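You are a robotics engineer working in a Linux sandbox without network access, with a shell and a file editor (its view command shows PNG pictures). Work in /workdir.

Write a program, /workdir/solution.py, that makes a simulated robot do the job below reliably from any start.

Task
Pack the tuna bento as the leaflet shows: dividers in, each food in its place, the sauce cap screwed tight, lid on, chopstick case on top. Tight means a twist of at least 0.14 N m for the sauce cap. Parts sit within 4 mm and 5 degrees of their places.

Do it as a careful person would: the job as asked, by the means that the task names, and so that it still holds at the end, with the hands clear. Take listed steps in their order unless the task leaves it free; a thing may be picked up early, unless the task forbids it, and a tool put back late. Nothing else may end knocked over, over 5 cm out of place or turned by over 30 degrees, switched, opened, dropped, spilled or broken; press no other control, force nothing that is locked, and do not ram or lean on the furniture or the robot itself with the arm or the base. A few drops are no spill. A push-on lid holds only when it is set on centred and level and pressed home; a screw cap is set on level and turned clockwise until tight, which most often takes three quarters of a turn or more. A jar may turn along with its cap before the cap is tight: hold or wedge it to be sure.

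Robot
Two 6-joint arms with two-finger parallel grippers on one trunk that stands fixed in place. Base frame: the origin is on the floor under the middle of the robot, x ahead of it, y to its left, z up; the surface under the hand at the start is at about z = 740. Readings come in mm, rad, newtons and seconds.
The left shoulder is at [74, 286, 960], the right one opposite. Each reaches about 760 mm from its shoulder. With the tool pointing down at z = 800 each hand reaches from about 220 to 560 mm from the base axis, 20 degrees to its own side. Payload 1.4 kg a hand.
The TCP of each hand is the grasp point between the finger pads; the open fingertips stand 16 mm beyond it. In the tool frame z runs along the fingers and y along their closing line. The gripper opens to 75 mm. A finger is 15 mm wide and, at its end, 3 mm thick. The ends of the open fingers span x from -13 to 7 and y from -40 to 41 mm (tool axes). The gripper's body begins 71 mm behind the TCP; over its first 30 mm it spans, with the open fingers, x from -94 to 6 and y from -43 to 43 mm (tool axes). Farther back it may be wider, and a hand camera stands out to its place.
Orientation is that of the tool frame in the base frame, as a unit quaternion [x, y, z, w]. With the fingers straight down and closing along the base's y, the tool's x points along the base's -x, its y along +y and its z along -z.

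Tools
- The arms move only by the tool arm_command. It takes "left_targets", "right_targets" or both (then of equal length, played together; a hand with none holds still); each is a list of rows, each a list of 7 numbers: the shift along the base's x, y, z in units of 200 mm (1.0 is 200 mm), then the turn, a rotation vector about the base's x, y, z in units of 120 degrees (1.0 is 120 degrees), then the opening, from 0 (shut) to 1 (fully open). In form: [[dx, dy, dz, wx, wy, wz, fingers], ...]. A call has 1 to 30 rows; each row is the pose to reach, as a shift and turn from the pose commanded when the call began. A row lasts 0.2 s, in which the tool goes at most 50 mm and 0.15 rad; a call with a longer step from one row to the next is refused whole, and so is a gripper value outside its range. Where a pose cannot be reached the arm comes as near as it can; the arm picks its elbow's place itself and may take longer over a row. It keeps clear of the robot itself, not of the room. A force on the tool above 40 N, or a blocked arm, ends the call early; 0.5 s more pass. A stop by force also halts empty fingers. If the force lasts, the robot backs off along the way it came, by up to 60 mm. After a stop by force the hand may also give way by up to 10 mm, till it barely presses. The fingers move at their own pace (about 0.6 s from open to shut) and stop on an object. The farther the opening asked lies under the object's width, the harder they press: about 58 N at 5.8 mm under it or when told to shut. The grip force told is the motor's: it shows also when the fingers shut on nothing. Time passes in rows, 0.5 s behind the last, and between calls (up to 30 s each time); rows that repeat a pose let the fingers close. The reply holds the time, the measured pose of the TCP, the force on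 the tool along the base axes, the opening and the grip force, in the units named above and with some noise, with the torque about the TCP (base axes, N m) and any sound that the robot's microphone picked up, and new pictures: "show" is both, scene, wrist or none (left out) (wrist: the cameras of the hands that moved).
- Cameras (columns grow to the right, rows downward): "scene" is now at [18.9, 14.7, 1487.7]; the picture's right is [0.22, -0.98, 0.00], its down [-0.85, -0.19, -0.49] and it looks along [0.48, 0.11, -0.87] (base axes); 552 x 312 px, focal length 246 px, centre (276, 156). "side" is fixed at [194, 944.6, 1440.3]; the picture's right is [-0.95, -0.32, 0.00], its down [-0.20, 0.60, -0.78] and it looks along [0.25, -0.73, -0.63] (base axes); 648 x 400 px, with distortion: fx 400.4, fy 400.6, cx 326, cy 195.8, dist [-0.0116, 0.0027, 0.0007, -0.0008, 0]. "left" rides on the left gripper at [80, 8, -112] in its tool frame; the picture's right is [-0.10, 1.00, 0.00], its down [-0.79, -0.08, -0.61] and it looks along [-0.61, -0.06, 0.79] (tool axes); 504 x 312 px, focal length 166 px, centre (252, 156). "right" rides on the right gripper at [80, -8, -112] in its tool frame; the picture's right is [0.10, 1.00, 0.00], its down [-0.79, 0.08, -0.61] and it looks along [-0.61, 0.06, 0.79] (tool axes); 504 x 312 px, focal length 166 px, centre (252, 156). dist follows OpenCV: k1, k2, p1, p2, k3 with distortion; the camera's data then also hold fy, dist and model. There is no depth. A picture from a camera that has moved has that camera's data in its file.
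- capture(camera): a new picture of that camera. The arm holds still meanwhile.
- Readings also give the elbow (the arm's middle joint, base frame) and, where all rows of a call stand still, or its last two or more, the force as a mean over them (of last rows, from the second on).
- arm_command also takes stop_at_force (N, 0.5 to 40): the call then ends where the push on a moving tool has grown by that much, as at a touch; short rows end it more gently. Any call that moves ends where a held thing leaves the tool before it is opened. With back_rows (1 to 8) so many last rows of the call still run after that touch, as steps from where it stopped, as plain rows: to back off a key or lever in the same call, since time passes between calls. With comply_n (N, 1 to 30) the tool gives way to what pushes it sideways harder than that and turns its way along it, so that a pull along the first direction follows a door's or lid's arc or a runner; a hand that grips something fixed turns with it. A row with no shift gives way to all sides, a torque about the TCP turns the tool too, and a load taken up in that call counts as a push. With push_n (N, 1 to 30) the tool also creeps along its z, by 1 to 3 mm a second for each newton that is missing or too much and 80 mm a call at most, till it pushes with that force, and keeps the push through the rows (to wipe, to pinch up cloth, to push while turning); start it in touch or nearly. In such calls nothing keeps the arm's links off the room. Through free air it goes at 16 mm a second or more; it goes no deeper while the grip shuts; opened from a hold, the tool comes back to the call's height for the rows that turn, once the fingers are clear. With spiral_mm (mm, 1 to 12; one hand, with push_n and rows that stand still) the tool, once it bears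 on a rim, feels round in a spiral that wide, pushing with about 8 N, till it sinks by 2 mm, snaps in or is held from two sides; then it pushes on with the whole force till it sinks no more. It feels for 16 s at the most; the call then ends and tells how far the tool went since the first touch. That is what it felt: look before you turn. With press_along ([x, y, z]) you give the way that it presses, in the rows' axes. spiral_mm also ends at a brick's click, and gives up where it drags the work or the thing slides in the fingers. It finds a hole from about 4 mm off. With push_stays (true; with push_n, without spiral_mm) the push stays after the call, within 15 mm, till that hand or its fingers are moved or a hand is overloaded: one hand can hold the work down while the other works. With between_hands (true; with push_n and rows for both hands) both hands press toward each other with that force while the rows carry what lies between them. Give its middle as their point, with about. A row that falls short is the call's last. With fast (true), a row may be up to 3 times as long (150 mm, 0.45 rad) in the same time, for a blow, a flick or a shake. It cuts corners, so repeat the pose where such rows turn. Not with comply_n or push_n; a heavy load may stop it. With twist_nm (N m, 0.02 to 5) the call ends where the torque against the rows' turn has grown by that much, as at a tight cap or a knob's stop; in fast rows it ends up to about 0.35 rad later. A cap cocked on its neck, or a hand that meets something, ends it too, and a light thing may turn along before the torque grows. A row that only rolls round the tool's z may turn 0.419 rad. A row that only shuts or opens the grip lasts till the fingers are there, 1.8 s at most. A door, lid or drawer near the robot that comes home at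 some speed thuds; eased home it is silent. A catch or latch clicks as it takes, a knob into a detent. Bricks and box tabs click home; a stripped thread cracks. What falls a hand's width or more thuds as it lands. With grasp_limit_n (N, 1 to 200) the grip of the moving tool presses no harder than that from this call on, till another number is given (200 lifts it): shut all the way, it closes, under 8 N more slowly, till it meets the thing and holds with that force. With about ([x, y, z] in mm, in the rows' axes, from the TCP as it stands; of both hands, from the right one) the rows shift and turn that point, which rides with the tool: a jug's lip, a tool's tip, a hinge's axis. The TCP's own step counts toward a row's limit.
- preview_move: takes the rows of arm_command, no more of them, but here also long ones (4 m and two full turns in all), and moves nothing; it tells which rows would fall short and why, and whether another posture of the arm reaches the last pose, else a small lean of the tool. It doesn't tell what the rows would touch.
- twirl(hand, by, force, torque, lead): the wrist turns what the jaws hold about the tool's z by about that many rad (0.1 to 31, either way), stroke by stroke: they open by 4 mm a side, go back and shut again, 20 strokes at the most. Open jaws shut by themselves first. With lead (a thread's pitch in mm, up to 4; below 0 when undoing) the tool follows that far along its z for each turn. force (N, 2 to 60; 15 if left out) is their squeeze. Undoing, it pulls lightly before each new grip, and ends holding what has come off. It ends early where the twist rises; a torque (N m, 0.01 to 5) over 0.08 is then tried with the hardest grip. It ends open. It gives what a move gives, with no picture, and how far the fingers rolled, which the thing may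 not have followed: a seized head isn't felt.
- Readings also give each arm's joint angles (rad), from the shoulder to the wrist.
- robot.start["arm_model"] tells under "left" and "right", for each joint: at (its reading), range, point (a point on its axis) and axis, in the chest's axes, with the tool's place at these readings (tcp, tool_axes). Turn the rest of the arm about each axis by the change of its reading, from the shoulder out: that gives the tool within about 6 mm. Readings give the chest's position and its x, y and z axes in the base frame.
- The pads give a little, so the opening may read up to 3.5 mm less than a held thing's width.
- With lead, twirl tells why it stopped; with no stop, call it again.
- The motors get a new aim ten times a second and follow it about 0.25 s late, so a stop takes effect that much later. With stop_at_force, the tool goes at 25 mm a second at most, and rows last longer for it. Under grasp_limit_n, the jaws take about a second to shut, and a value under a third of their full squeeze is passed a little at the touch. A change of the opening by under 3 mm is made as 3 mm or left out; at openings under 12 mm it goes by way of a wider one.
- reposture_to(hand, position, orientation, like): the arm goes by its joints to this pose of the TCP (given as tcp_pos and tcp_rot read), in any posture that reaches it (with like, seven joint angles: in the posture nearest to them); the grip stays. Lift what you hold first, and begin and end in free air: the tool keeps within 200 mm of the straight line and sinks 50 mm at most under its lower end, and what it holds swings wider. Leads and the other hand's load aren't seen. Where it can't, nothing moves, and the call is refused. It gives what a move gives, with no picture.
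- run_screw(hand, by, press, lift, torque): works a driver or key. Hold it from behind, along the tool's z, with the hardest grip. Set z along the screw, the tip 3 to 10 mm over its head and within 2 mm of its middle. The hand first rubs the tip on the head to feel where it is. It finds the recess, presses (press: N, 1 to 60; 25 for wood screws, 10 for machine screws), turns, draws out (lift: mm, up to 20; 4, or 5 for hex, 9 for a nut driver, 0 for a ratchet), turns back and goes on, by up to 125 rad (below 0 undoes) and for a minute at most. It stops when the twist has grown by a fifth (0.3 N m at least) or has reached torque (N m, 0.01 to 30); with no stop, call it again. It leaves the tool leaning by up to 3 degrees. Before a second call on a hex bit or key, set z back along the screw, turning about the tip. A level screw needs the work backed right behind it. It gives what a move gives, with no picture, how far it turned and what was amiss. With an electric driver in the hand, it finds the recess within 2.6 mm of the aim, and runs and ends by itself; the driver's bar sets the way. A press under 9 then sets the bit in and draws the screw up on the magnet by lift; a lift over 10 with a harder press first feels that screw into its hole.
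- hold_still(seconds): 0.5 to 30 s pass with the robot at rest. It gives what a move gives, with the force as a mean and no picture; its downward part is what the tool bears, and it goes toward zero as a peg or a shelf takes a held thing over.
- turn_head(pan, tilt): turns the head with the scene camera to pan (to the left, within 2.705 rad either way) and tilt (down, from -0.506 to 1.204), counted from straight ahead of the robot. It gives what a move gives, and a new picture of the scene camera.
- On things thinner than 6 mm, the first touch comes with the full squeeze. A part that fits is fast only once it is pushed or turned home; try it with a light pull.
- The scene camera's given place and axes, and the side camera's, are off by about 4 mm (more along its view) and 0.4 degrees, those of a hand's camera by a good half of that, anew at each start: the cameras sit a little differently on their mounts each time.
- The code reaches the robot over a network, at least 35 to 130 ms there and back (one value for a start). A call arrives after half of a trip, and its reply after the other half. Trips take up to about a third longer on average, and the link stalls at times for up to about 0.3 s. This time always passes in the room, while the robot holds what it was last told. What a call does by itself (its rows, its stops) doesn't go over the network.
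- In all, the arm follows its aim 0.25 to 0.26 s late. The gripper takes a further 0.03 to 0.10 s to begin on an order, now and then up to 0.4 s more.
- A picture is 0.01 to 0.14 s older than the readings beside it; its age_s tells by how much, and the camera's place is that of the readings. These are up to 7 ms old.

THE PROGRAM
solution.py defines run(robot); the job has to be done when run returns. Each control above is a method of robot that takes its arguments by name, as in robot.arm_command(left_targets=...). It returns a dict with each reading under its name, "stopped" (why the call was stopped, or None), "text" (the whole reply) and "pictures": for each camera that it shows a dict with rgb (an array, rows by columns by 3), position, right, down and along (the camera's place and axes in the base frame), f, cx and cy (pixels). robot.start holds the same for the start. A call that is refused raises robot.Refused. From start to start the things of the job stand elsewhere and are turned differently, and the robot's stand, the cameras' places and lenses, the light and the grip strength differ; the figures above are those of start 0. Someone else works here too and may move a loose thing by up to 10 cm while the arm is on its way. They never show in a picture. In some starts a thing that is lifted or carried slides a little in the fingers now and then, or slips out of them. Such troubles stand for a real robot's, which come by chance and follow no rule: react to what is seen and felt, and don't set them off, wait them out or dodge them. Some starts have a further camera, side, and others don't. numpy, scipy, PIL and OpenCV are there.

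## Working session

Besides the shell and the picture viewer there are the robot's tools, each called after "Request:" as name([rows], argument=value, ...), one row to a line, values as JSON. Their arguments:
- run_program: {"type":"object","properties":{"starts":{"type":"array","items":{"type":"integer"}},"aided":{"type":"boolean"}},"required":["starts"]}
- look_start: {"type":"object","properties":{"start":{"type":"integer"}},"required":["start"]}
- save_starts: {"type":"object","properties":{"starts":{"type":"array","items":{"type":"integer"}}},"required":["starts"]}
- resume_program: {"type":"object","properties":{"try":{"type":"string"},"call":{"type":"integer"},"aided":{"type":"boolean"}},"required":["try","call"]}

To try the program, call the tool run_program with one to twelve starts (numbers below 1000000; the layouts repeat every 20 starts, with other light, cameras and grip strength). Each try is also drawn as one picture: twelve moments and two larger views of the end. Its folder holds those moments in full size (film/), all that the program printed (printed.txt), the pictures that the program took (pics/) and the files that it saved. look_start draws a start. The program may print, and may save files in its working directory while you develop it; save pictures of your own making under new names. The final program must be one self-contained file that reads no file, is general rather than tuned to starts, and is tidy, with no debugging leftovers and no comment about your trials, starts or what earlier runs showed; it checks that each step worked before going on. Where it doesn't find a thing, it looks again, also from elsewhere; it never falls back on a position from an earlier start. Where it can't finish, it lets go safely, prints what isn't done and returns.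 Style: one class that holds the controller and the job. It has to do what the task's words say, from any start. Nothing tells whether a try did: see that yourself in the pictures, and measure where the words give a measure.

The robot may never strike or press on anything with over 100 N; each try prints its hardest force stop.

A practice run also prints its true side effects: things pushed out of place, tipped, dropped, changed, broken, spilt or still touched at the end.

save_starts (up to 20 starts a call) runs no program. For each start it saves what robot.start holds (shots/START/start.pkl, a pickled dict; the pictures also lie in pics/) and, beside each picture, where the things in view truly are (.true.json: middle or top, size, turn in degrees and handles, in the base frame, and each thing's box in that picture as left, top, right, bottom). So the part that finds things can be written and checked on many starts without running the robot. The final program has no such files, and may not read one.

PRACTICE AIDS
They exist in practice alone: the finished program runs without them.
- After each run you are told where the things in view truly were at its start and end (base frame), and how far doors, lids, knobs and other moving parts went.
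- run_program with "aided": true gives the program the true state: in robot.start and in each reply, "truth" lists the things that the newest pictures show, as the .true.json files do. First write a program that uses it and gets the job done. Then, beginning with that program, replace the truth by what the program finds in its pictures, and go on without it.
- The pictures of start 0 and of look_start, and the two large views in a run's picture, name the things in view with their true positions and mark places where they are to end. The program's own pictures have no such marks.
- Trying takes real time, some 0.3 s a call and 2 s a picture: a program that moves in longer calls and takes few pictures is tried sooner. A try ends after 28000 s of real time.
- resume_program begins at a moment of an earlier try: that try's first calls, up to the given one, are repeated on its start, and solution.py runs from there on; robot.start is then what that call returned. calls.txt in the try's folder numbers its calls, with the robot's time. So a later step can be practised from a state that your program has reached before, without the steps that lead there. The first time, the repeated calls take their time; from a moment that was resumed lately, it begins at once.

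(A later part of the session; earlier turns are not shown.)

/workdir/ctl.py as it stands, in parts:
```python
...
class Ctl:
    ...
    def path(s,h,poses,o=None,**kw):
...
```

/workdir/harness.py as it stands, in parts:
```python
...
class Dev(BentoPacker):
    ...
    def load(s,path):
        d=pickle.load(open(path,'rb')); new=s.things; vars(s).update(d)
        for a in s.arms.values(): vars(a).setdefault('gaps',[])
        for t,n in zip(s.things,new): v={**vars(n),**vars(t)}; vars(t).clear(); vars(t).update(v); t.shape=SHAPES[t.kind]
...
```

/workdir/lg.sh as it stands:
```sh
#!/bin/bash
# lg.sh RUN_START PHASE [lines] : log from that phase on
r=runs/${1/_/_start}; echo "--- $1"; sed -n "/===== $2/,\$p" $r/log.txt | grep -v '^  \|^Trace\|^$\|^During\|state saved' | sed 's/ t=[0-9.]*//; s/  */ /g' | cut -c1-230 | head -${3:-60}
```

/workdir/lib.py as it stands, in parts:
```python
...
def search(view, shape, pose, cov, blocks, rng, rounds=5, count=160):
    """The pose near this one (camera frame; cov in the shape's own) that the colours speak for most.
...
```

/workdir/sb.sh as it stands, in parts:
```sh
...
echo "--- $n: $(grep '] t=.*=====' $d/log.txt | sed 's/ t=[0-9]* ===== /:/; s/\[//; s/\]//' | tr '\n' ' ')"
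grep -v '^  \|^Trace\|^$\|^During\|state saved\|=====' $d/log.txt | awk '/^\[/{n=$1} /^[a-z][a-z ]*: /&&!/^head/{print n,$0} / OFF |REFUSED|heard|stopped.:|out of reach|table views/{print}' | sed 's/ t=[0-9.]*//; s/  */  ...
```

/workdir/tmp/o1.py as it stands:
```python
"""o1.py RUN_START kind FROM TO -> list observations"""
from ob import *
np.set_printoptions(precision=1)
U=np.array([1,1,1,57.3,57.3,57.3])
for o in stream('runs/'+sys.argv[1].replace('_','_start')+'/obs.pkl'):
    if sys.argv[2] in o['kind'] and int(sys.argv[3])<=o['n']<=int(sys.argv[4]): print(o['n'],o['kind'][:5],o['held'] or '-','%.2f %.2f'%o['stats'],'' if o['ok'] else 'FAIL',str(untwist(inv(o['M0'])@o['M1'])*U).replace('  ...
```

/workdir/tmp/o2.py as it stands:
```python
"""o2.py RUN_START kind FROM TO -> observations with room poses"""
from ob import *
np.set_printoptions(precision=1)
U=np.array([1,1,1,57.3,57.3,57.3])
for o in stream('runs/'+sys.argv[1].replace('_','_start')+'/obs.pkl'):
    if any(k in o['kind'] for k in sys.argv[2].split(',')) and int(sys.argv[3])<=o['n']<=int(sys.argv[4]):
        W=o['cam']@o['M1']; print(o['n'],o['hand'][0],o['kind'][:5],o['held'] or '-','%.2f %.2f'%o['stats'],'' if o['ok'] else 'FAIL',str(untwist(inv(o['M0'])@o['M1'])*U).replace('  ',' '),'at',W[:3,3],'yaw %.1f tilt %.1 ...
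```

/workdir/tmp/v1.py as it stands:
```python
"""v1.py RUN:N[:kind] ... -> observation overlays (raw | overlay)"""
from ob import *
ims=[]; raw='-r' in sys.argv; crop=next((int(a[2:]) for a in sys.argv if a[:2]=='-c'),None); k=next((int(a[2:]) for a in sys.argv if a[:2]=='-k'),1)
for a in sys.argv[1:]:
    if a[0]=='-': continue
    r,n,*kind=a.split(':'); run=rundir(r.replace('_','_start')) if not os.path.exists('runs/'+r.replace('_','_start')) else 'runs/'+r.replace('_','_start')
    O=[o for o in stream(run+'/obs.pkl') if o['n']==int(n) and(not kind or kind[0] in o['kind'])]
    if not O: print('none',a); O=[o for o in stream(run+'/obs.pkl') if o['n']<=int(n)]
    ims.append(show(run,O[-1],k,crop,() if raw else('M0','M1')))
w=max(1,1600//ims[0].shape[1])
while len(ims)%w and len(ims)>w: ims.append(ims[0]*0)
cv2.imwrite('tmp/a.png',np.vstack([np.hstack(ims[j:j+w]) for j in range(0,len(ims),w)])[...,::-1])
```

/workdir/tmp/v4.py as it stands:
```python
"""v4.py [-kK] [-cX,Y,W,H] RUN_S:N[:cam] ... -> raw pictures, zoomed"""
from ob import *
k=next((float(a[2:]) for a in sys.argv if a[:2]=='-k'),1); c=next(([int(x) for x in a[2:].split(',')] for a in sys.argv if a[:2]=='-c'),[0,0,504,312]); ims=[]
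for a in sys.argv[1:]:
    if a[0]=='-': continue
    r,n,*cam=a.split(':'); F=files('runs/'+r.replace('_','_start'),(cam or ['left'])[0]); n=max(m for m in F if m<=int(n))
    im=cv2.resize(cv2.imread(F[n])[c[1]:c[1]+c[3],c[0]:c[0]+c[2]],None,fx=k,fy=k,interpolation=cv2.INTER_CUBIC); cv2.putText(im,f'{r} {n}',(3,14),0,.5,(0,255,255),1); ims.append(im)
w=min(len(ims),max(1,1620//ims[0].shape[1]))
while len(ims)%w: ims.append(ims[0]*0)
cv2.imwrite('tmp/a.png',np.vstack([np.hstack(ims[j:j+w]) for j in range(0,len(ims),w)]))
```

```bash
cd /workdir && ./lg.sh 032_0 case 60 | grep -v FAILED; ./lg.sh 032_4 case 40 | grep -v FAILED; python tmp/o1.py 032_0 case 1150 1300 | cut -c1-150 | head -40; python tmp/v1.py -k1.6 032_0:1165:case 032_0:1198:case 032_4:1183:case 032_4:1211:case
```

```text
--- 032_0
[1138] ===== case
[1138] PICK case left [307.1 308.9 759.1] tilt 0 tool tilt 0 askew 0 open 42/22 cost 0.5/0.6 -> [509.3 290.6 817.6] yaw -91 tilt 0
[1149] grasp miss [-0.2 -0.2 -0.6 -0.1 -0.2 -0. ] width 21.3 force 21.9
[1161] release [-1.3 0.3 3.3 -0. -0.1 -0.3] width 21.3 
[1165] OFF case [-1.1 -0.1 6.2] yaw -0.5 tilt 1.2 
[1165] PICK case left [508.2 290.7 823.8] tilt 1 tool tilt 1 askew 0 open 42/22 cost 0.5/0.6 -> [508.3 289.6 817.6] yaw -91 tilt 0
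[1176] grasp miss [-0.7 1.1 -0.9 -0.1 1.1 -0.3] width 21.3 force 22.1
[1194] release [-0.5 0. 3.2 -0. -0.2 -0.2] width 21.3 
[1198] OFF case [-0.4 0.1 5.3] yaw 0.0 tilt 0.9 
[1198] PICK case left [509. 289.6 822.9] tilt 1 tool tilt 1 askew 0 open 42/22 cost 0.5/0.6 -> [508.9 289.2 817.6] yaw -91 tilt 0
[1208] grasp miss [-1.9 -0.3 -0.2 0.1 0.9 -0.3] width 21.3 force 22.1
[1228] release [-1.1 -1.4 3.5 -0.1 0.1 0.2] width 21.3 
[1232] OFF case [-0.7 -0.2 4.6] yaw 0.6 tilt 0.7 
[1232] PICK case left [508.8 290.3 822.2] tilt 1 tool tilt 1 askew 0 open 42/22 cost 0.5/0.6 -> [508.9 289.6 817.6] yaw -91 tilt 0
[1242] grasp miss [-2.3 -0.8 1.3 0.3 0.8 0. ] width 21.3 force 21.3
[1279] release [-0.1 -0.7 2.3 -0.1 -0.2 0.1] width 21.3 
[1283] OFF case [ 4.9 -0.3 1.2] yaw 0.6 tilt 1.2 
[1285] OFF case [ 6.8 -0.2 8.4] yaw 0.6 tilt 2.6 
[1285] PICK case left [507.9 283.3 826.1] tilt 3 tool tilt 3 askew 0 open 42/22 cost 0.5/0.6 -> [508.2 290.1 817.7] yaw 89 tilt 0
[1300] grasp miss [-0.4 -1.2 0.9 0.3 0.5 -0.2] width 21.4 force 22.6
[1320] release [-0.6 0.3 3.4 0.1 0.6 0.2] width 21.4 
[1324] OFF case [6.5 0.3 0.7] yaw 0.9 tilt 1.4 
[1326] OFF case [9.1 0.2 9. ] yaw 0.7 tilt 3.4 
[1326] PICK case left [508.5 280.8 826.7] tilt 3 tool tilt 3 askew 0 open 42/22 cost 0.5/0.6 -> [508.4 289.9 817.7] yaw -91 tilt 0
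[1341] grasp miss [-1.5 -0.4 1.9 -0.4 1.1 0.1] width 21.3 force 21.8
[1359] release [-2.1 -0.6 5.7 -0.3 0.2 0.1] width 21.3 
[1363] OFF case [-2.9 0.2 6.8] yaw 0.6 tilt 0.7 
[1363] PICK case left [508.9 292.9 824.5] tilt 1 tool tilt 1 askew 0 open 42/22 cost 0.5/0.6 -> [508.7 289.9 817.7] yaw -91 tilt 0
[1374] grasp miss [-1.4 -0.9 -1.2 0.3 -0.2 0.1] width 21.3 force 21.7
[1399] release [-1.5 -0.5 4. 0.1 0.2 0.3] width 21.3 
[1403] OFF case [-1.6 0.2 5. ] yaw 0.6 tilt 0.7 
[1403] PICK case left [509.2 291.7 822.7] tilt 1 tool tilt 1 askew 0 open 42/22 cost 0.5/0.6 -> [508.9 290.1 817.7] yaw -91 tilt 0
[1414] grasp miss [ 0.4 1.7 1.7 -0.1 0.2 -0.2] width 21.0 force 22.1
[1415] arm_command {'stopped': 'stopped in row 4 (left hand): the held thing left the tool; the commanded pose is now the measured one'}
placing the case: the case slipped out of the fingers
[1415] setback 1
[1422] look for case [510. 290.6 759. ] 140 from 1415 ok 1.84 1.18 1.14 tilt 1
[1422] PICK case left [507.7 300.7 817.7] tilt 1 tool tilt 1 askew 0 open 42/22 cost 0.8/1.0 -> [509. 290.4 817.7] yaw -91 tilt 0
[1433] grasp miss [-0.7 0.4 -1.8 -0. 0.3 0.1] width 21.4 force 23.0
[1449] release [-0.4 -0.2 3.4 0.1 0. 0.2] width 21.4 
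[1453] OFF case [3.6 0.1 0.3] yaw 0.6 tilt 0.9 
[1455] OFF case [6. 0.4 7.3] yaw 0.6 tilt 2.6 
[1455] PICK case left [508.5 284.1 825. ] tilt 3 tool tilt 3 askew 0 open 42/22 cost 0.5/0.6 -> [508.2 290.1 817.7] yaw -91 tilt 0
[1466] grasp miss [-0.8 -1.1 -0.6 0.3 0.3 0.2] width 21.4 force 22.1
[1478] release [-0.9 -0.2 2.6 -0. -0.2 0.2] width 21.4 
[1482] SITS case [0.7 0. 3.4] yaw 0.6 tilt 0.9 
--- 032_4
[1135] ===== case
[1135] PICK case left [217.4 96.9 750.6] tilt 0 tool tilt 5 askew 5 open 36/22 cost 1.8/1.8 -> [355.7 526.5 749. ] yaw 149 tilt 0
[1148] grasp miss [ 0.3 0.5 1.1 -0. -0.1 -0.2] width 21.2 force 24.5
[1159] PICK case left [327.6 631.6 749.2] tilt 0 tool tilt 8 askew 0 open 42/22 cost 0.9/1.1 -> [466.3 266. 817.7] yaw 89 tilt 0
[1166] grasp miss [-0.5 0.8 0.7 -0.1 -0.1 0.1] width 21.4 force 23.1
[1179] release [-2.4 0.1 2.9 -0.1 0.2 -0. ] width 21.4 
[1183] OFF case [-0.2 -0.7 4.8] yaw 0.0 tilt 1.2 
[1183] PICK case left [464.7 267.4 822.7] tilt 1 tool tilt 1 askew 0 open 42/22 cost 0.5/0.5 -> [465.4 267.2 817.8] yaw -91 tilt 0
[1194] grasp miss [-1. -1.1 0.1 0.4 0.6 0.1] width 21.2 force 23.9
[1207] release [ 1. 0.2 2.3 0.1 0.3 -0.2] width 21.2 
[1211] OFF case [-2.2 -0.5 5.2] yaw -0.1 tilt 1.3 
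[1211] PICK case left [465.2 269.5 823. ] tilt 1 tool tilt 1 askew 0 open 42/22 cost 0.5/0.5 -> [465.6 267.3 817.8] yaw 89 tilt 0
[1219] grasp miss [-1.2 1.4 -1.5 -0.5 0.2 -0.3] width 21.4 force 21.8
[1231] release [-0.8 0.4 2.9 0.2 0. 0.2] width 21.4 
[1235] SITS case [0.8 0.3 2.2] yaw 0.5 tilt 0.6 
1151 case left 0.71 0.97  [-0.4 0.2 -0.2 0.  0.1 0.1] sd [0.9 0.5 1.7 0.6 0.9 0.2]
1153 case left 0.88 0.84  [-0. -0.5 3.5 0.1 -1.9 -0.3] sd [0.8 0.2 1.5 0.6 0.7 0.2]
1155 case left 0.82 0.84  [-0.2 -0. -0.1 0. -0.2 -0.1] sd [0.8 0.2 0.9 0.6 0.4 0.1]
1165 case box 0.95 0.92  [ 2.4 -0.2 6.4 0. -1.2 -0.2] sd [2.5 2.5 5. 0.7 0.7 1.2]
1167 case box 0.91 0.93  [ 1.  0.5 3.5 -0. -0.8 0.5] sd [1.6 0.4 3.2 0.7 0.6 0.2]
1169 case box 0.92 0.98  [-0.2 0.1 0.4 0. -0.6 0.1] sd [1.4 0.3 2.2 0.7 0.6 0.2]
1171 case box 0.93 0.95  [-0.9 0.1 -1.  0. -0.5 0.1] sd [1.2 0.3 1.6 0.7 0.5 0.1]
1175 case box 0.93 0.94  [-0.6 0.1 -0.6 0. -0.4 0. ] sd [1.1 0.2 1.2 0.6 0.4 0.1]
1178 case left 0.84 0.78  [-0.2 -1.2 0.2 0.1 -0.3 -0.7] sd [0.9 0.5 1.7 0.6 0.9 0.2]
1180 case left 0.73 0.90  [-0.5 0.4 -1.8 0.1 0.8 0.1] sd [0.9 0.2 1.5 0.6 0.7 0.2]
1182 case left 0.80 0.97  [-0.3 0.1 -0.3 0.  0.  0. ] sd [0.8 0.2 1. 0.6 0.5 0.1]
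1198 case box 0.93 0.96  [ 1. -0.1 5.4 0. -0.9 0.2] sd [2.5 2.5 5. 0.7 0.7 1.2]
1200 case box 0.92 0.85  [ 1.2 -0.  3.6 0. -1.2 0.1] sd [1.6 0.4 3.2 0.7 0.6 0.2]
1202 case box 0.92 0.82  [ 0.6 0.1 2.8 0. -1.2 0. ] sd [1.4 0.3 2.1 0.7 0.6 0.2]
1204 case box 0.93 0.79  [-0.6 -0.  0.4 -0. -1.1 0.1] sd [1.2 0.3 1.6 0.7 0.5 0.1]
1207 case box 0.93 0.81  [-0.5 0.  0.1 0. -0.6 0. ] sd [1. 0.2 1.1 0.6 0.4 0.1]
1210 case left 0.83 0.83  [-0.5 -0.2 -3.2 -0.1 1.4 -0.1] sd [0.9 0.5 1.6 0.6 0.9 0.2]
1213 case left 0.81 0.91  [-0.5 -0.3 -1.6 -0.  0.7 -0.2] sd [0.9 0.2 1.5 0.6 0.7 0.2]
1215 case left 0.78 0.79  [ 0.1 -0.4 0.8 -0.1 -0.8 -0.1] sd [0.8 0.2 1. 0.6 0.5 0.1]
1232 case box 0.93 0.94  [ 0.5 1.2 4.7 -0. -0.7 0.4] sd [2.5 2.5 5. 0.7 0.7 1.2]
1234 case box 0.92 0.97  [ 0.8 -0.3 3.5 -0. -0.5 -0.1] sd [1.7 0.4 3.2 0.7 0.6 0.2]
1236 case box 0.87 0.97  [ 0.1 -0.2 1.5 0. -0.9 -0.1] sd [1.4 0.3 2.2 0.7 0.6 0.2]
1238 case box 0.84 0.96  [-0.6 -0.3 -0. -0. -0.8 -0.1] sd [1.2 0.2 1.6 0.7 0.5 0.1]
1241 case box 0.90 0.97  [-0.6 -0.1 -0.2 0. -0.5 -0.1] sd [1.1 0.2 1.2 0.7 0.4 0.1]
1244 case left 0.82 0.95  [-0.2 -0.1 -3.5 -0.  1.3 0.1] sd [0.9 0.5 1.6 0.6 0.9 0.2]
1246 case left 0.84 0.94  [-0.3 -0. -0.9 0.  0.2 0. ] sd [0.8 0.2 1.5 0.6 0.7 0.2]
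1248 case left 0.86 0.77 FAIL [ 0. -0. 0. 0. 0. -0.] sd [0.8 0.2 1. 0.6 0.5 0.1]
1248 case left 0.85 0.87  [-1.1 -1.4 9.2 0. -5.6 -1. ] sd [2.2 0.8 5.7 0.8 2.6 0.6]
1251 case left 0.76 0.90  [-1.9 0.4 -1.8 0.2 -0.2 0.1] sd [1.8 0.2 1.6 0.7 0.7 0.2]
1254 case left 0.77 0.93  [-1.4 0.3 -1.8 0.2 0.3 0.2] sd [1.7 0.2 1.2 0.7 0.5 0.1]
1257 case left 0.80 0.92  [-0.9 0.2 -1.1 0.1 0.2 0.1] sd [1.6 0.1 1.1 0.7 0.5 0.1]
1283 case box 0.97 0.91  [ 5.2 0.4 1.3 -0. -1.2 0.5] sd [2.5 2.5 5. 0.7 0.7 1.2]
1285 case box 0.91 0.88  [ 2.  0.  7.2 -0. -1.5 -0.1] sd [2.6 2. 6. 0.9 0.9 0.9]
1288 case box 0.87 0.97  [-2.5 -0.5 -6.9 -0.1 1.6 0.1] sd [2. 0.4 3.7 0.9 0.8 0.2]
1290 case box 0.95 0.94  [ 2.2 -0.2 2.1 0.  1.8 0.1] sd [0.9 0.3 0.9 0.9 0.7 0.2]
1294 case box 0.92 0.94  [ 1.3 -0.1 1.2 0.1 1.  0.1] sd [0.8 0.3 0.7 0.8 0.5 0.1]
1297 case box 0.93 0.91  [ 0.8 -0.  0.7 0.  0.5 0. ] sd [0.7 0.2 0.6 0.8 0.5 0.1]
1299 case box 0.84 0.88  [ 0.3 -0.1 -0. -0.  0.6 0. ] sd [0.7 0.2 0.6 0.7 0.4 0.1]Traceback (most recent call last):
  File "/workdir/tmp/v1.py", line 3, in <module>
    ims=[]; raw='-r' in sys.argv; crop=next((int(a[2:]) for a in sys.argv if a[:2]=='-c'),None); k=next((int(a[2:]) for a in sys.argv if a[:2]=='-k'),1)
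                                                                                                   ~~~~^^^^^^^^^^^^^^^^^^^^^^^^^^^^^^^^^^^^^^^^^^^^^^^^^
  File "/workdir/tmp/v1.py", line 3, in <genexpr>
    ims=[]; raw='-r' in sys.argv; crop=next((int(a[2:]) for a in sys.argv if a[:2]=='-c'),None); k=next((int(a[2:]) for a in sys.argv if a[:2]=='-k'),1)
                                                                                                         ~~~^^^^^^^
ValueError: invalid literal for int() with base 10: '1.6'
```

```bash
cd /workdir && python tmp/v1.py -k3 032_0:1165:case; cp tmp/a.png tmp/b.png; python tmp/v4.py -k3 032_0:1165; ls runs/032_start0/film | tail -5; grep -h "closed box\|bento lid\|case" runs/032_start0/*.txt | head -5 | cut -c1-300; ls runs/032_start0
```

```text
07_1005s.png
08_1241s.png
09_1612s.png
10_1984s.png
11_2366s.png
[102] t=240 PICK case left [479.9 263.9 759. ] tilt 0 tool tilt 0 askew 0 open 42/22 cost 0.0/0.0 -> [304.7 307.1 759. ] yaw 90 tilt 0
[1138] t=1887 ===== case
[1138] t=1887 PICK case left [307.1 308.9 759.1] tilt 0 tool tilt 0 askew 0 open 42/22 cost 0.5/0.6 -> [509.3 290.6 817.6] yaw -91 tilt 0
[1165] t=1932 OFF case [-1.1 -0.1  6.2] yaw -0.5 tilt 1.2  
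[1165] t=1932 PICK case left [508.2 290.7 823.8] tilt 1 tool tilt 1 askew 0 open 42/22 cost 0.5/0.6 -> [508.3 289.6 817.6] yaw -91 tilt 0
box.stamp
box.state
calls.pkl
calls.txt
cap.stamp
cap.state
case.stamp
case.state
check.stamp
check.state
cups.stamp
cups.state
dividers.stamp
dividers.state
fan.stamp
fan.state
film
film.png
lid.stamp
lid.state
log.txt
obs.pkl
omelette.stamp
omelette.state
pics
pot.stamp
pot.state
printed.txt
rice.stamp
rice.state
rolls.stamp
rolls.state
solution.py
survey.stamp
survey.state
tuna.stamp
tuna.state
```

View /workdir/tmp/b.png

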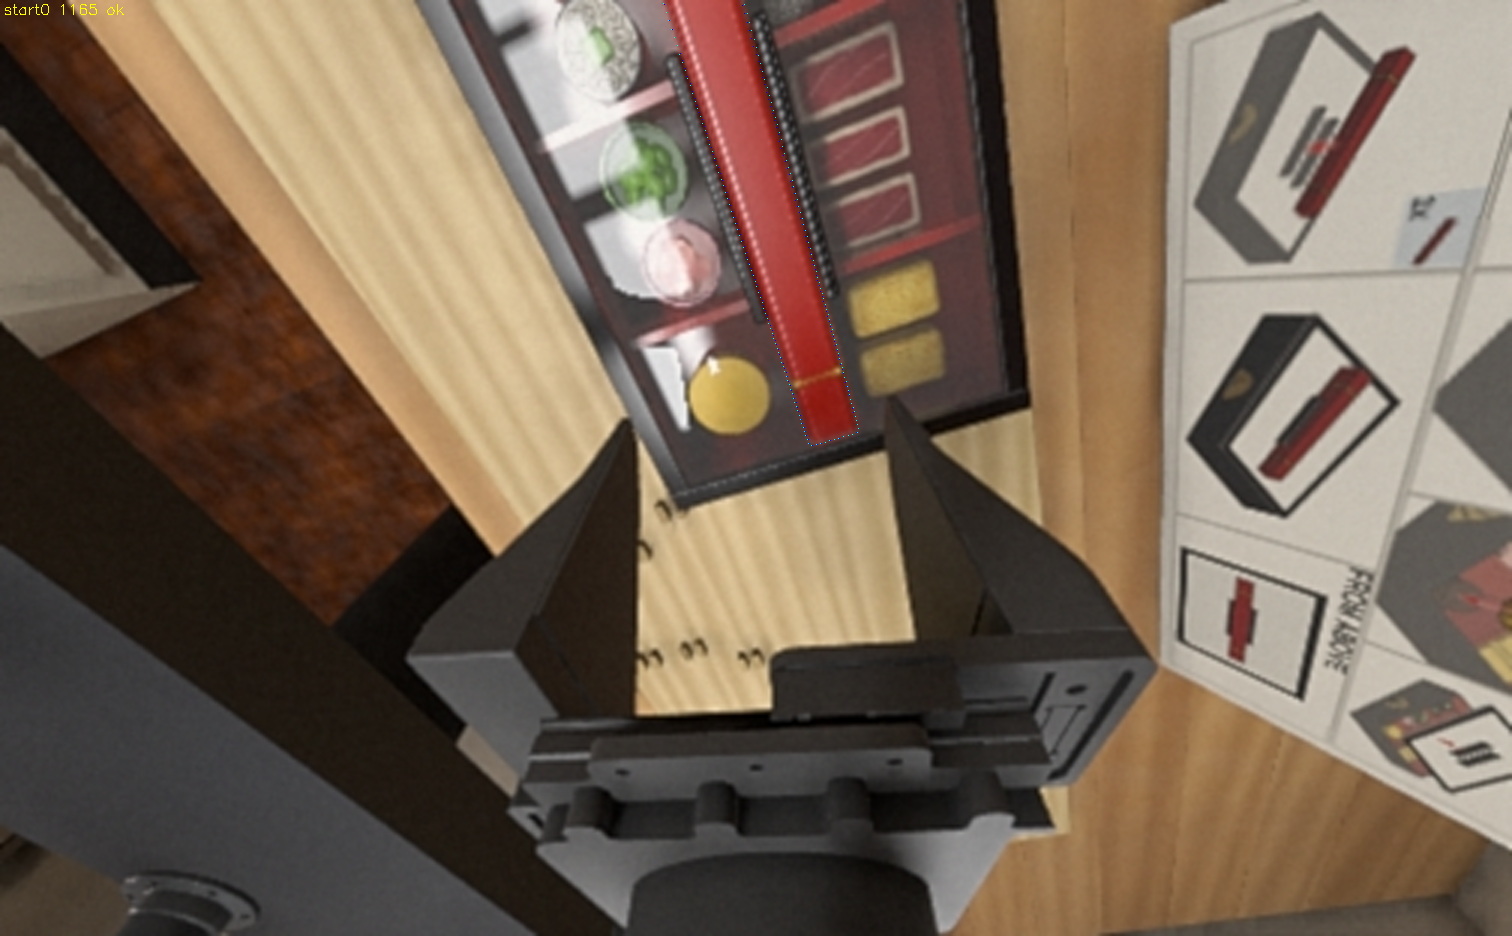

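```bash
cd /workdir && ./lg.sh 032_5 rice 70 | sed '/===== cups/,$d' | grep -v "see .* FAILED"; grep "rice" runs/032_start5/log.txt | tail -8 | cut -c1-160
```

```text
--- 032_5
[506] ===== rice
[506] PICK rice ball right [ 611.3 -160.3 764.5] tilt 0 tool tilt 25 askew 0 open 51/31 cost 1.2/2.1 -> [363.3 -38.9 764.5] yaw 90 tilt 0
[520] grasp miss [-0.4 -0.4 -0.3 0.2 -0. 0.2] width 28.4 force 7.2
[529] PICK rice ball left [364.6 -39.3 764.5] tilt 0 tool tilt 0 askew 0 open 68/48 cost 0.2/1.7 -> [535.4 456.1 774.2] yaw 89 tilt 0
[538] grasp miss [-0.2 1.4 1.5 -0.2 0.3 0.2] width 45.6 force 7.3
[554] release [ 0.5 -0.9 1. -0.4 -0.3 0.1] width 45.6 true [1. 1. 1.] yaw 0 tilt 0
[558] SITS rice ball [ 1. 1.1 -0. ] yaw -0.7 tilt 0.0 true [ 2. -1. 0.] yaw 0 tilt 0
[558] PICK rice ball right [ 686.9 -307. 761.8] tilt 16 tool tilt 34 askew 31 open 39/31 cost 4.8/6.2 -> [363.3 -38.9 766.5] yaw 130 tilt 5
[579] grasp miss [ 3.3 -1.1 -0.7 0.6 0. 0.1] width 34.0 force 5.8
[589] PICK rice ball left [363.3 -37.5 764.5] tilt 0 tool tilt 0 askew 0 open 68/48 cost 0.2/1.3 -> [534.7 419.5 774.2] yaw -91 tilt 0
[601] grasp miss [-0.9 -0.2 -1. 0.1 -0.3 0.1] width 46.2 force 3.7
[619] release [-0. -0.1 3.6 -0.3 0.3 0.2] width 46.2 true [ 3. -0. 4.] yaw 0 tilt 45
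[623] OFF rice ball [ 4.2 -0. 0. ] yaw 0.4 tilt 0.0 true [ 3. -1. 4.] yaw 0 tilt 45
[625] SITS tuna [ 1. -0.7 0. ] yaw 0.3 tilt 0.0 true [ 2. -0. 0.] yaw 0 tilt 0
[628] SITS rice ball [1.2 1.2 0. ] yaw -0.7 tilt 0.0 true [ 2. -1. 0.] yaw 0 tilt 0
[630] SITS rice ball [ 2. -1. -0.] yaw 2.1 tilt 0.0 true [ 3. -1. 4.] yaw 0 tilt 45
[558] t=1010 PICK rice ball right [ 686.9 -307.   761.8] tilt 16 tool tilt 34 askew 31 open 39/31 cost 4.8/6.2 -> [363.3 -38.9 766.5] yaw 130 tilt 5
[589] t=1059 PICK rice ball left [363.3 -37.5 764.5] tilt 0 tool tilt 0 askew 0 open 68/48 cost 0.2/1.3 -> [534.7 419.5 774.2] yaw -91 tilt 0
[623] t=1112 OFF rice ball [ 4.2 -0.   0. ] yaw 0.4 tilt 0.0  true [ 3. -1.  4.] yaw 0 tilt 45
[628] t=1123 SITS rice ball [1.2 1.2 0. ] yaw -0.7 tilt 0.0  true [ 2. -1.  0.] yaw 0 tilt 0
[630] t=1125 SITS rice ball [ 2. -1. -0.] yaw 2.1 tilt 0.0  true [ 3. -1.  4.] yaw 0 tilt 45
[630] t=1125 state saved rice
[1053] t=1867 SITS rice ball [1.3 1.2 0. ] yaw -1.0 tilt 0.0  true [2. 0. 0.] yaw 0 tilt 0
[1055] t=1869 SITS rice ball [ 2.2 -0.4  0. ] yaw 2.0 tilt 0.0  true [ 3. -0.  4.] yaw 0 tilt 45
```

```bash
cd /workdir && python tmp/v4.py -k4 -c190,60,130,130 032_5:591 032_5:600 032_5:605 032_5:614 032_5:623 032_5:630; python - <<'E'
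import pickle,sys
sys.path.insert(0,'tmp')
import json,glob
print([l for l in open('runs/032_start5/log.txt') if l.startswith('[5') and int(l[1:4])>556 and int(l[1:4])<600][:12])
E
```

```text
Traceback (most recent call last):
  File "<stdin>", line 4, in <module>
ValueError: invalid literal for int() with base 10: '58]'
```

View /workdir/tmp/a.png

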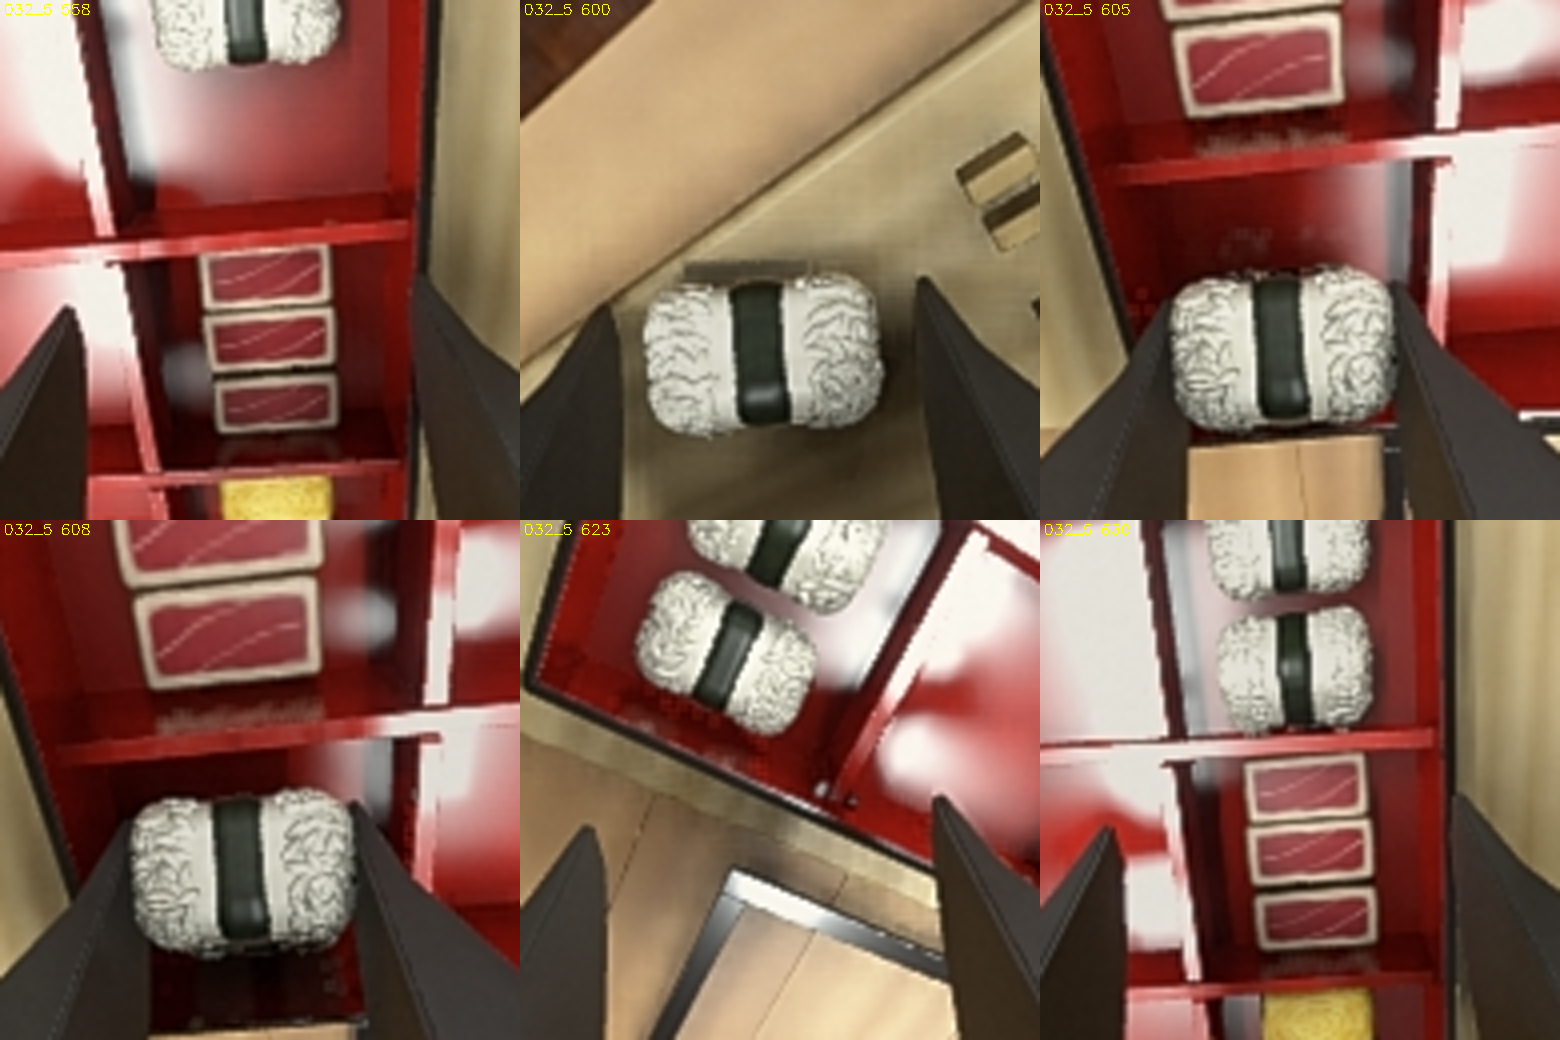

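```bash
cd /workdir && python tmp/o2.py 032_5 'rice ball' 555 605 | cut -c1-150; python - <<'E'
import pickle
T=pickle.load(open('tmp/truths.pkl','rb'))
for n in range(20):
    print(n,[(t['centre'],t['yaw'],t['tilt']) for t in T[n] if t['name']=='rice ball' and (t['tilt']>1)])
E
```

```text
561 r rice  - 0.63 0.84  [ 0.9 0.5 -0.4 0.5 -0.4 0.3] at [ 686.9 -306.9  761.8] yaw 67.4 tilt 16.1
563 r rice  - 0.65 0.66  [ 1.3 0. -0.5 0.5 -0.1 1.5] at [ 687.3 -306.8  761.6] yaw 68.8 tilt 16.5
568 r rice  - 0.67 0.66  [ 0.  0.3 -0.6 0.5 -0.1 0.5] at [ 687.2 -306.8  761.6] yaw 69.2 tilt 16.9
570 r rice  - 0.65 0.53  [-0.  0.4 -1.7 -0.2 0.2 0.1] at [ 687.2 -306.7  761.6] yaw 69.3 tilt 16.5
578 r rice  - 0.59 0.52  [ 0.2 -0.1 -0.1 -0.2 0.1 -0.2] at [ 687.4 -306.7  761.5] yaw 69.1 tilt 16.3
589 r rice  - 0.49 0.48  [ 0.7 -0. -0.1 0.2 0. -1. ] at [363.3 -37.5 764.5] yaw 149.2 tilt 0.1
593 l rice  - 0.90 0.90  [-0.6 -1.2 0.2 -0.  0.1 -0.2] at [364.1 -36.7 764.5] yaw 149.0 tilt 0.1
595 l rice  - 0.85 0.88  [ 0.  1.3 0.2 0.1 0.1 -0.1] at [363.7 -37.3 764.5] yaw 149.0 tilt 0.2
598 l rice  - 0.90 0.84  [-0.2 0.  0.1 0.  0.1 0.1] at [363.7 -37.3 764.5] yaw 149.1 tilt 0.2
600 l rice  - 0.88 0.60  [ 0.6 0.3 -0.1 0.  0. -0.1] at [363.4 -37.3 764.6] yaw 149.0 tilt 0.3
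0 [([650.0, -187.0, 755.0], 32.0, 90.0)]
1 []
2 []
3 [([689.0, -12.0, 755.0], -10.0, 90.0)]
4 [([589.0, -266.0, 760.0], 82.0, 18.0)]
5 [([687.0, -306.0, 760.0], 68.0, 20.0)]
6 [([677.0, -285.0, 760.0], -68.0, 17.0)]
7 [([644.0, 12.0, 755.0], -162.0, 90.0)]
8 []
9 [([558.0, -446.0, 755.0], -78.0, 90.0)]
10 []
11 [([657.0, -124.0, 755.0], 20.0, 90.0)]
12 [([685.0, -145.0, 760.0], -133.0, 18.0)]
13 [([596.0, -368.0, 755.0], 5.0, 90.0)]
14 [([573.0, -395.0, 761.0], -107.0, 20.0)]
15 []
16 [([589.0, -358.0, 760.0], -62.0, 15.0)]
17 [([689.0, -221.0, 759.0], -92.0, 15.0)]
18 []
19 [([512.0, -448.0, 755.0], -71.0, 90.0), ([627.0, -202.0, 763.0], 118.0, 27.0)]
```

```bash
cd /workdir && cat > tmp/w1.py <<'E'
import glob,re,sys
kind=sys.argv[1]
for f in sorted(glob.glob('runs/0[23]*/log.txt')):
    L=open(f).read().splitlines()
    for i,l in enumerate(L):
        m=re.search(r'PICK %s (\w+) \[(.*?)\] tilt (\d+) tool tilt (\d+) askew (\d+) open (\d+)/(\d+)'%kind,l)
        if m and int(m[7])<40:
            g=''; w=''
            for k in L[i+1:i+14]:
                if 'PICK' in k: break
                if 'GAUGE' in k: g=k.split('GAUGE')[1][-8:]
                if 'grasp miss' in k: w=k.split('width')[1]; break
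            if w: print(f[5:-8].replace('start',''),m[1][0],'tilt',m[3],'tool',m[4],'askew',m[5],'w',m[7],w,g)
E
python tmp/w1.py 'rice ball' | sort -k11 -n | cut -c1-90; grep -h GAUGE runs/0[23]*/log.txt | cut -c1-80
```

```text
030_0 l tilt 0 tool 0 askew 0 w 31  27.5 force 8.0 7.5 [90]
032_7 r tilt 0 tool 0 askew 0 w 31  27.6 force 6.2 1.0 [90]
031_7 l tilt 0 tool 0 askew 0 w 31  27.7 force 6.0 7.7 [90]
030_3 l tilt 0 tool 0 askew 0 w 31  27.8 force 6.6 7.8 [90]
030_3 l tilt 90 tool 0 askew 0 w 29  27.8 force 6.1 
030_9 r tilt 0 tool 25 askew 0 w 31  27.8 force 5.3 7.8 [90]
031_3 l tilt 0 tool 0 askew 0 w 31  27.8 force 6.1 7.8 [90]
032_0 l tilt 0 tool 0 askew 0 w 31  27.8 force 4.8 1.0 [90]
032_0 l tilt 90 tool 0 askew 1 w 29  27.8 force 4.5 
031_7 l tilt 90 tool 0 askew 1 w 29  27.9 force 4.4 
031_0 l tilt 0 tool 0 askew 0 w 31  28.2 force 2.0 8.2 [90]
032_5 r tilt 0 tool 25 askew 0 w 31  28.4 force 7.2 
031_1 l tilt 0 tool 35 askew 0 w 31  28.9 force 7.2 
031_3 r tilt 0 tool 46 askew 16 w 31  29.2 force 6.0 
031_0 l tilt 0 tool 0 askew 0 w 31  29.3 force 8.4 29.3 [0]
031_2 r tilt 0 tool 0 askew 0 w 31  29.4 force 7.4 
032_4 r tilt 14 tool 21 askew 0 w 31  29.5 force 5.7 
030_0 l tilt 0 tool 0 askew 0 w 31  29.6 force 6.1 29.6 [0]
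030_9 l tilt 0 tool 0 askew 0 w 31  29.6 force 6.2 29.6 [0]
031_2 l tilt 0 tool 0 askew 0 w 31  29.7 force 4.8 29.7 [0]
031_2 l tilt 0 tool 8 askew 0 w 31  29.7 force 4.5 29.7 [0]
032_4 r tilt 0 tool 35 askew 0 w 31  29.7 force 5.4 31.0 [1]
029_5 r tilt 0 tool 25 askew 0 w 31  29.8 force 4.5 
032_0 l tilt 0 tool 0 askew 0 w 31  29.8 force 4.6 31.0 [1]
030_9 r tilt 0 tool 39 askew 11 w 31  29.9 force 4.6 
031_1 r tilt 0 tool 33 askew 0 w 31  30.0 force 5.0 30.0 [0]
031_3 r tilt 0 tool 35 askew 0 w 31  30.0 force 4.2 30.0 [0]
032_1 l tilt 0 tool 45 askew 0 w 31  30.0 force 4.9 31.0 [0]
032_1 r tilt 0 tool 33 askew 0 w 31  30.0 force 5.0 31.0 [0]
031_5 r tilt 0 tool 25 askew 0 w 31  30.4 force 2.6 
032_7 l tilt 0 tool 0 askew 0 w 31  30.4 force 2.4 31.0 [0]
030_3 r tilt 0 tool 46 askew 15 w 31  31.8 force 3.5 
031_5 r tilt 18 tool 32 askew 17 w 31  34.0 force 6.2 
032_5 r tilt 16 tool 34 askew 31 w 31  34.0 force 5.8 
[204] t=410  GAUGE 29.6 [0]
[278] t=529  GAUGE 27.5 [90]
[184] t=404  GAUGE 27.8 [90]
[150] t=316  GAUGE 27.8 [90]
[249] t=478  GAUGE 29.6 [0]
[705] t=1154  GAUGE 29.3 [0]
[784] t=1275  GAUGE 28.2 [90]
[586] t=925  GAUGE 30.0 [0]
[827] t=1308  GAUGE 29.7 [0]
[859] t=1366  GAUGE 29.7 [0]
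[828] t=1262  GAUGE 27.8 [90]
[924] t=1400  GAUGE 30.0 [0]
[697] t=1105  GAUGE 27.7 [90]
[529] t=931  GAUGE rice ball 29.8 31.0 [1]
[628] t=1077  GAUGE rice ball 27.8 31.0 [90]
[437] t=727  GAUGE rice ball 30.0 31.0 [0]
[484] t=802  GAUGE rice ball 30.0 31.0 [0]
[542] t=972  GAUGE omelette 24.5 26.0 [0]
[605] t=1070  GAUGE rice ball 29.7 31.0 [1]
[567] t=956  GAUGE rice ball 30.4 31.0 [0]
[639] t=1069  GAUGE rice ball 27.6 31.0 [90]
```

```bash
cd /workdir && sed -n '/^\[45[0-9]\]/,/^\[53[0-9]\]/p' runs/032_start4/log.txt | sed 's/ t=[0-9.]*//; s/  */ /g' | cut -c1-150 | head -30; grep -h "look for.* 140 " runs/03[012]*/log.txt | sed 's/  */ /g' | cut -c1-120 | head -30; grep -c . runs/032_start7/log.txt; sed -n '/===== dividers/,$p' runs/032_start7/log.txt | sed 's/ t=[0-9.]*//; s/  */ /g' | cut -c1-150 | head -24
```

```text
[456] PICK omelette left [348.1 15.7 761. ] tilt 0 tool tilt 0 askew 0 open 62/42 cost 0.4/0.7 -> [507.3 203. 770.7] yaw 89 tilt 0
[459] see omelette FAILED -0.97 0.02
[459] see omelette FAILED -0.91 0.08
placing the omelette: the omelette is not where it was
[459] setback 1
[465] look for omelette [348.1 15.7 761. ] 30 from 460 FAILED 
[471] look for omelette [348.1 15.7 761. ] 140 from 465 ok 2.13 0.00 tilt 0
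[475] look for omelette [412.5 87.8 761.2] 30 from 471 ok 1.28 0.00 tilt 0
[475] PICK omelette left [412.6 87.8 760.9] tilt 0 tool tilt 0 askew 0 open 62/42 cost 0.4/0.7 -> [507.1 203.2 770.7] yaw 89 tilt 0
[485] grasp miss [ 0.4 -0.2 0.1 -0.1 -0.1 0.1] width 40.7 force 3.5
[495] release [ 0.5 -0.9 2.8 -0.1 0.1 -0.1] width 40.7 true [-0. 1. 2.] yaw 0 tilt 1
[499] see divided box FAILED 0.58 0.40
[499] see divided box FAILED 0.60 0.39
placing the omelette: the divided box is not where it was
[499] setback 2
[505] look for divided box [464.9 267.7 777.1] 140 from 499 ok 1.88 0.00 tilt 0
[507] SITS omelette [-0.2 0.9 0. ] yaw -0.2 tilt 0.0 true [-0. 1. 0.] yaw 0 tilt 0
[507] table views
[535] look for omelette [ 542.9 -380.1 761.1] 30 from 530 ok 1.16 0.00 tilt 0
[124] t=275 look for case [477.8 264.4 758.9] 140 from 118 ok 1.48 0.00 tilt 0
[68] t=171 look for case [200.2 256.1 752.5] 140 from 60 ok 1.25 0.00 tilt 2
[155] t=342 look for box [453.6 304.4 778.1] 140 from 149 ok 1.67 0.00 tilt 0
[183] t=395 look for box [454.1 305.6 777.9] 140 from 177 ok 2.05 0.00 tilt 0
[174] t=393 look for box [458. 304.3 777.4] 140 from 168 ok 1.40 0.00 tilt 0
[203] t=440 look for box [457.5 304.2 777.8] 140 from 197 ok 1.49 0.00 tilt 0
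[66] t=160 look for case [218.6 96.2 749. ] 140 from 59 ok 1.96 0.00 tilt 0
[161] t=353 look for case [216.1 98.7 749.3] 140 from 155 ok 1.86 0.00 tilt 0
[167] t=368 look for case [215.5 97.6 749.3] 140 from 161 FAILED 
[64] t=166 look for lid [439.6 650.6 759.7] 140 from 57 ok 1.95 0.00 tilt 1
[423] t=744 look for omelette [394.2 61.7 761. ] 140 from 417 ok 2.24 2.12 2.08 tilt 0
[67] t=172 look for case [201. 255. 752.5] 140 from 60 ok 1.20 0.00 tilt 1
[171] t=379 look for box [452.9 300.7 777.3] 140 from 165 ok 1.30 0.00 tilt 0
[100] t=268 look for lid [503.5 606.8 761.1] 140 from 94 ok 2.07 0.00 tilt 0
[1513] t=2244 look for box [460.5 507.8 776.9] 140 from 1507 ok 1.37 0.00 tilt 0
[1558] t=2325 look for box [459.9 507.1 777.4] 140 from 1551 ok 1.55 0.00 tilt 0
[64] t=177 look for case [215.8 103. 748.9] 140 from 57 ok 0.98 0.00 tilt 0
[65] t=165 look for lid [439.5 648. 759.7] 140 from 58 ok 2.00 0.00 tilt 1
[992] t=1547 look for box [493.1 276.5 777.1] 140 from 986 ok 1.64 0.00 tilt 0
[1001] t=1571 look for box [493.4 275.2 777.6] 140 from 994 ok 1.66 0.00 tilt 0
[1422] t=2284 look for case [510. 290.6 759. ] 140 from 1415 ok 1.84 1.18 1.14 tilt 1
[64] t=167 look for case [198.5 259.5 752.4] 140 from 57 ok 1.32 0.00 tilt 2
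[66] t=171 look for lid [440.2 434.7 759.8] 140 from 59 ok 2.11 0.00 tilt 1
[242] t=522 look for box [462.1 292.6 777. ] 140 from 236 ok 1.13 0.00 tilt 0
[96] t=242 look for lid [504. 604.6 760.5] 140 from 90 ok 2.10 0.00 tilt 0
[117] t=298 look for lid [504.5 606.1 761.2] 140 from 111 ok 2.08 0.00 tilt 0
[68] t=179 look for case [218.2 96.1 749.1] 140 from 59 ok 1.76 0.00 tilt 0
[97] t=258 look for cap [ 548.7 -383.5 754.9] 140 from 91 FAILED 0.70 0.00 tilt 0
[343] t=622 look for omelette [ 357. -300.6 761. ] 140 from 337 FAILED 0.31 0.00 tilt 0
[471] t=836 look for omelette [348.1 15.7 761. ] 140 from 465 ok 2.13 0.00 tilt 0
192
[109] ===== dividers
[109] PICK long divider left [377.7 219.1 767. ] tilt 0 tool tilt 0 askew 0 open 25/5 cost 0.0/0.0 -> [492.9 264.4 776.8] yaw 91 tilt 0
[116] grasp miss [-1. 1.1 1.2 -0.2 -0. 0.3] width 4.4 force 56.0
[126] height 28.3 [-0.4 -0.2 28.2 -0. 0. -0. ] [ 0.8 -0.2 4.5]
[128] height 24.7 [-0.3 -0.5 24.5 -0.3 0.1 0. ] [-0.5 0. 9.5]
[132] height 10.4 [ 0. 0.1 10.4 -0.2 0. 0. ] [0.6 0.9 3.5]
[134] height 3.9 [ 0. -0.1 3.8 -0.5 0. -0. ] [-0.5 0.6 5.5]
[136] height 4.8 [ 0.3 -0.1 4.7 -0.5 0.1 -0. ] [-0.1 -0. -2.2]
[136] release [ 0.3 -0.1 4.7 -0.5 0.1 -0. ] width 4.4 true [0. 0. 4.] yaw 0 tilt 1
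[138] PICK short divider left [304.4 217.1 766.8] tilt 0 tool tilt 0 askew 0 open 25/5 cost 0.0/0.0 -> [492.3 224.7 776.8] yaw -179 tilt 0
[149] grasp miss [-0.5 1. 0.4 -0.4 -0.2 0. ] width 4.3 force 55.6
[154] see box FAILED -0.46 0.00
[154] see box FAILED -0.39 0.01
placing the short divider: the box is not where it was
[154] setback 1
[165] arm_command {'stopped': 'stopped in row 7 (left hand): the force on the tool passed its limit at 58 N (the readings are from after the stop); th
placing the short divider: the left hand was stopped on its way
[165] setback 2
[187] look for box [492.2 265.1 777.3] 140 from 181 ok 2.11 0.00 tilt 0
[187] PICK short divider left [303.8 217.2 767.1] tilt 0 tool tilt 25 askew 0 open 25/5 cost 0.5/1.6 -> [607.1 258.1 776.4] yaw -141 tilt 0
[198] grasp miss [ 0.2 1.3 1.2 -0.2 -0.1 0.1] width 4.1 force 56.1
[223] height 23.7 [-0. -0.1 23.6 -0.3 -0.1 0.2] [11.5 -2.5 -0.9]
[225] height 10.6 [-0.6 0.3 10.2 -0.1 0.3 -0.1] [ 0.1 -0.2 2.4]
[227] height -0.5 [-0.6 0.3 -1.1 -0.1 0.4 -0.2] [-0.8 0.1 4.6]
```

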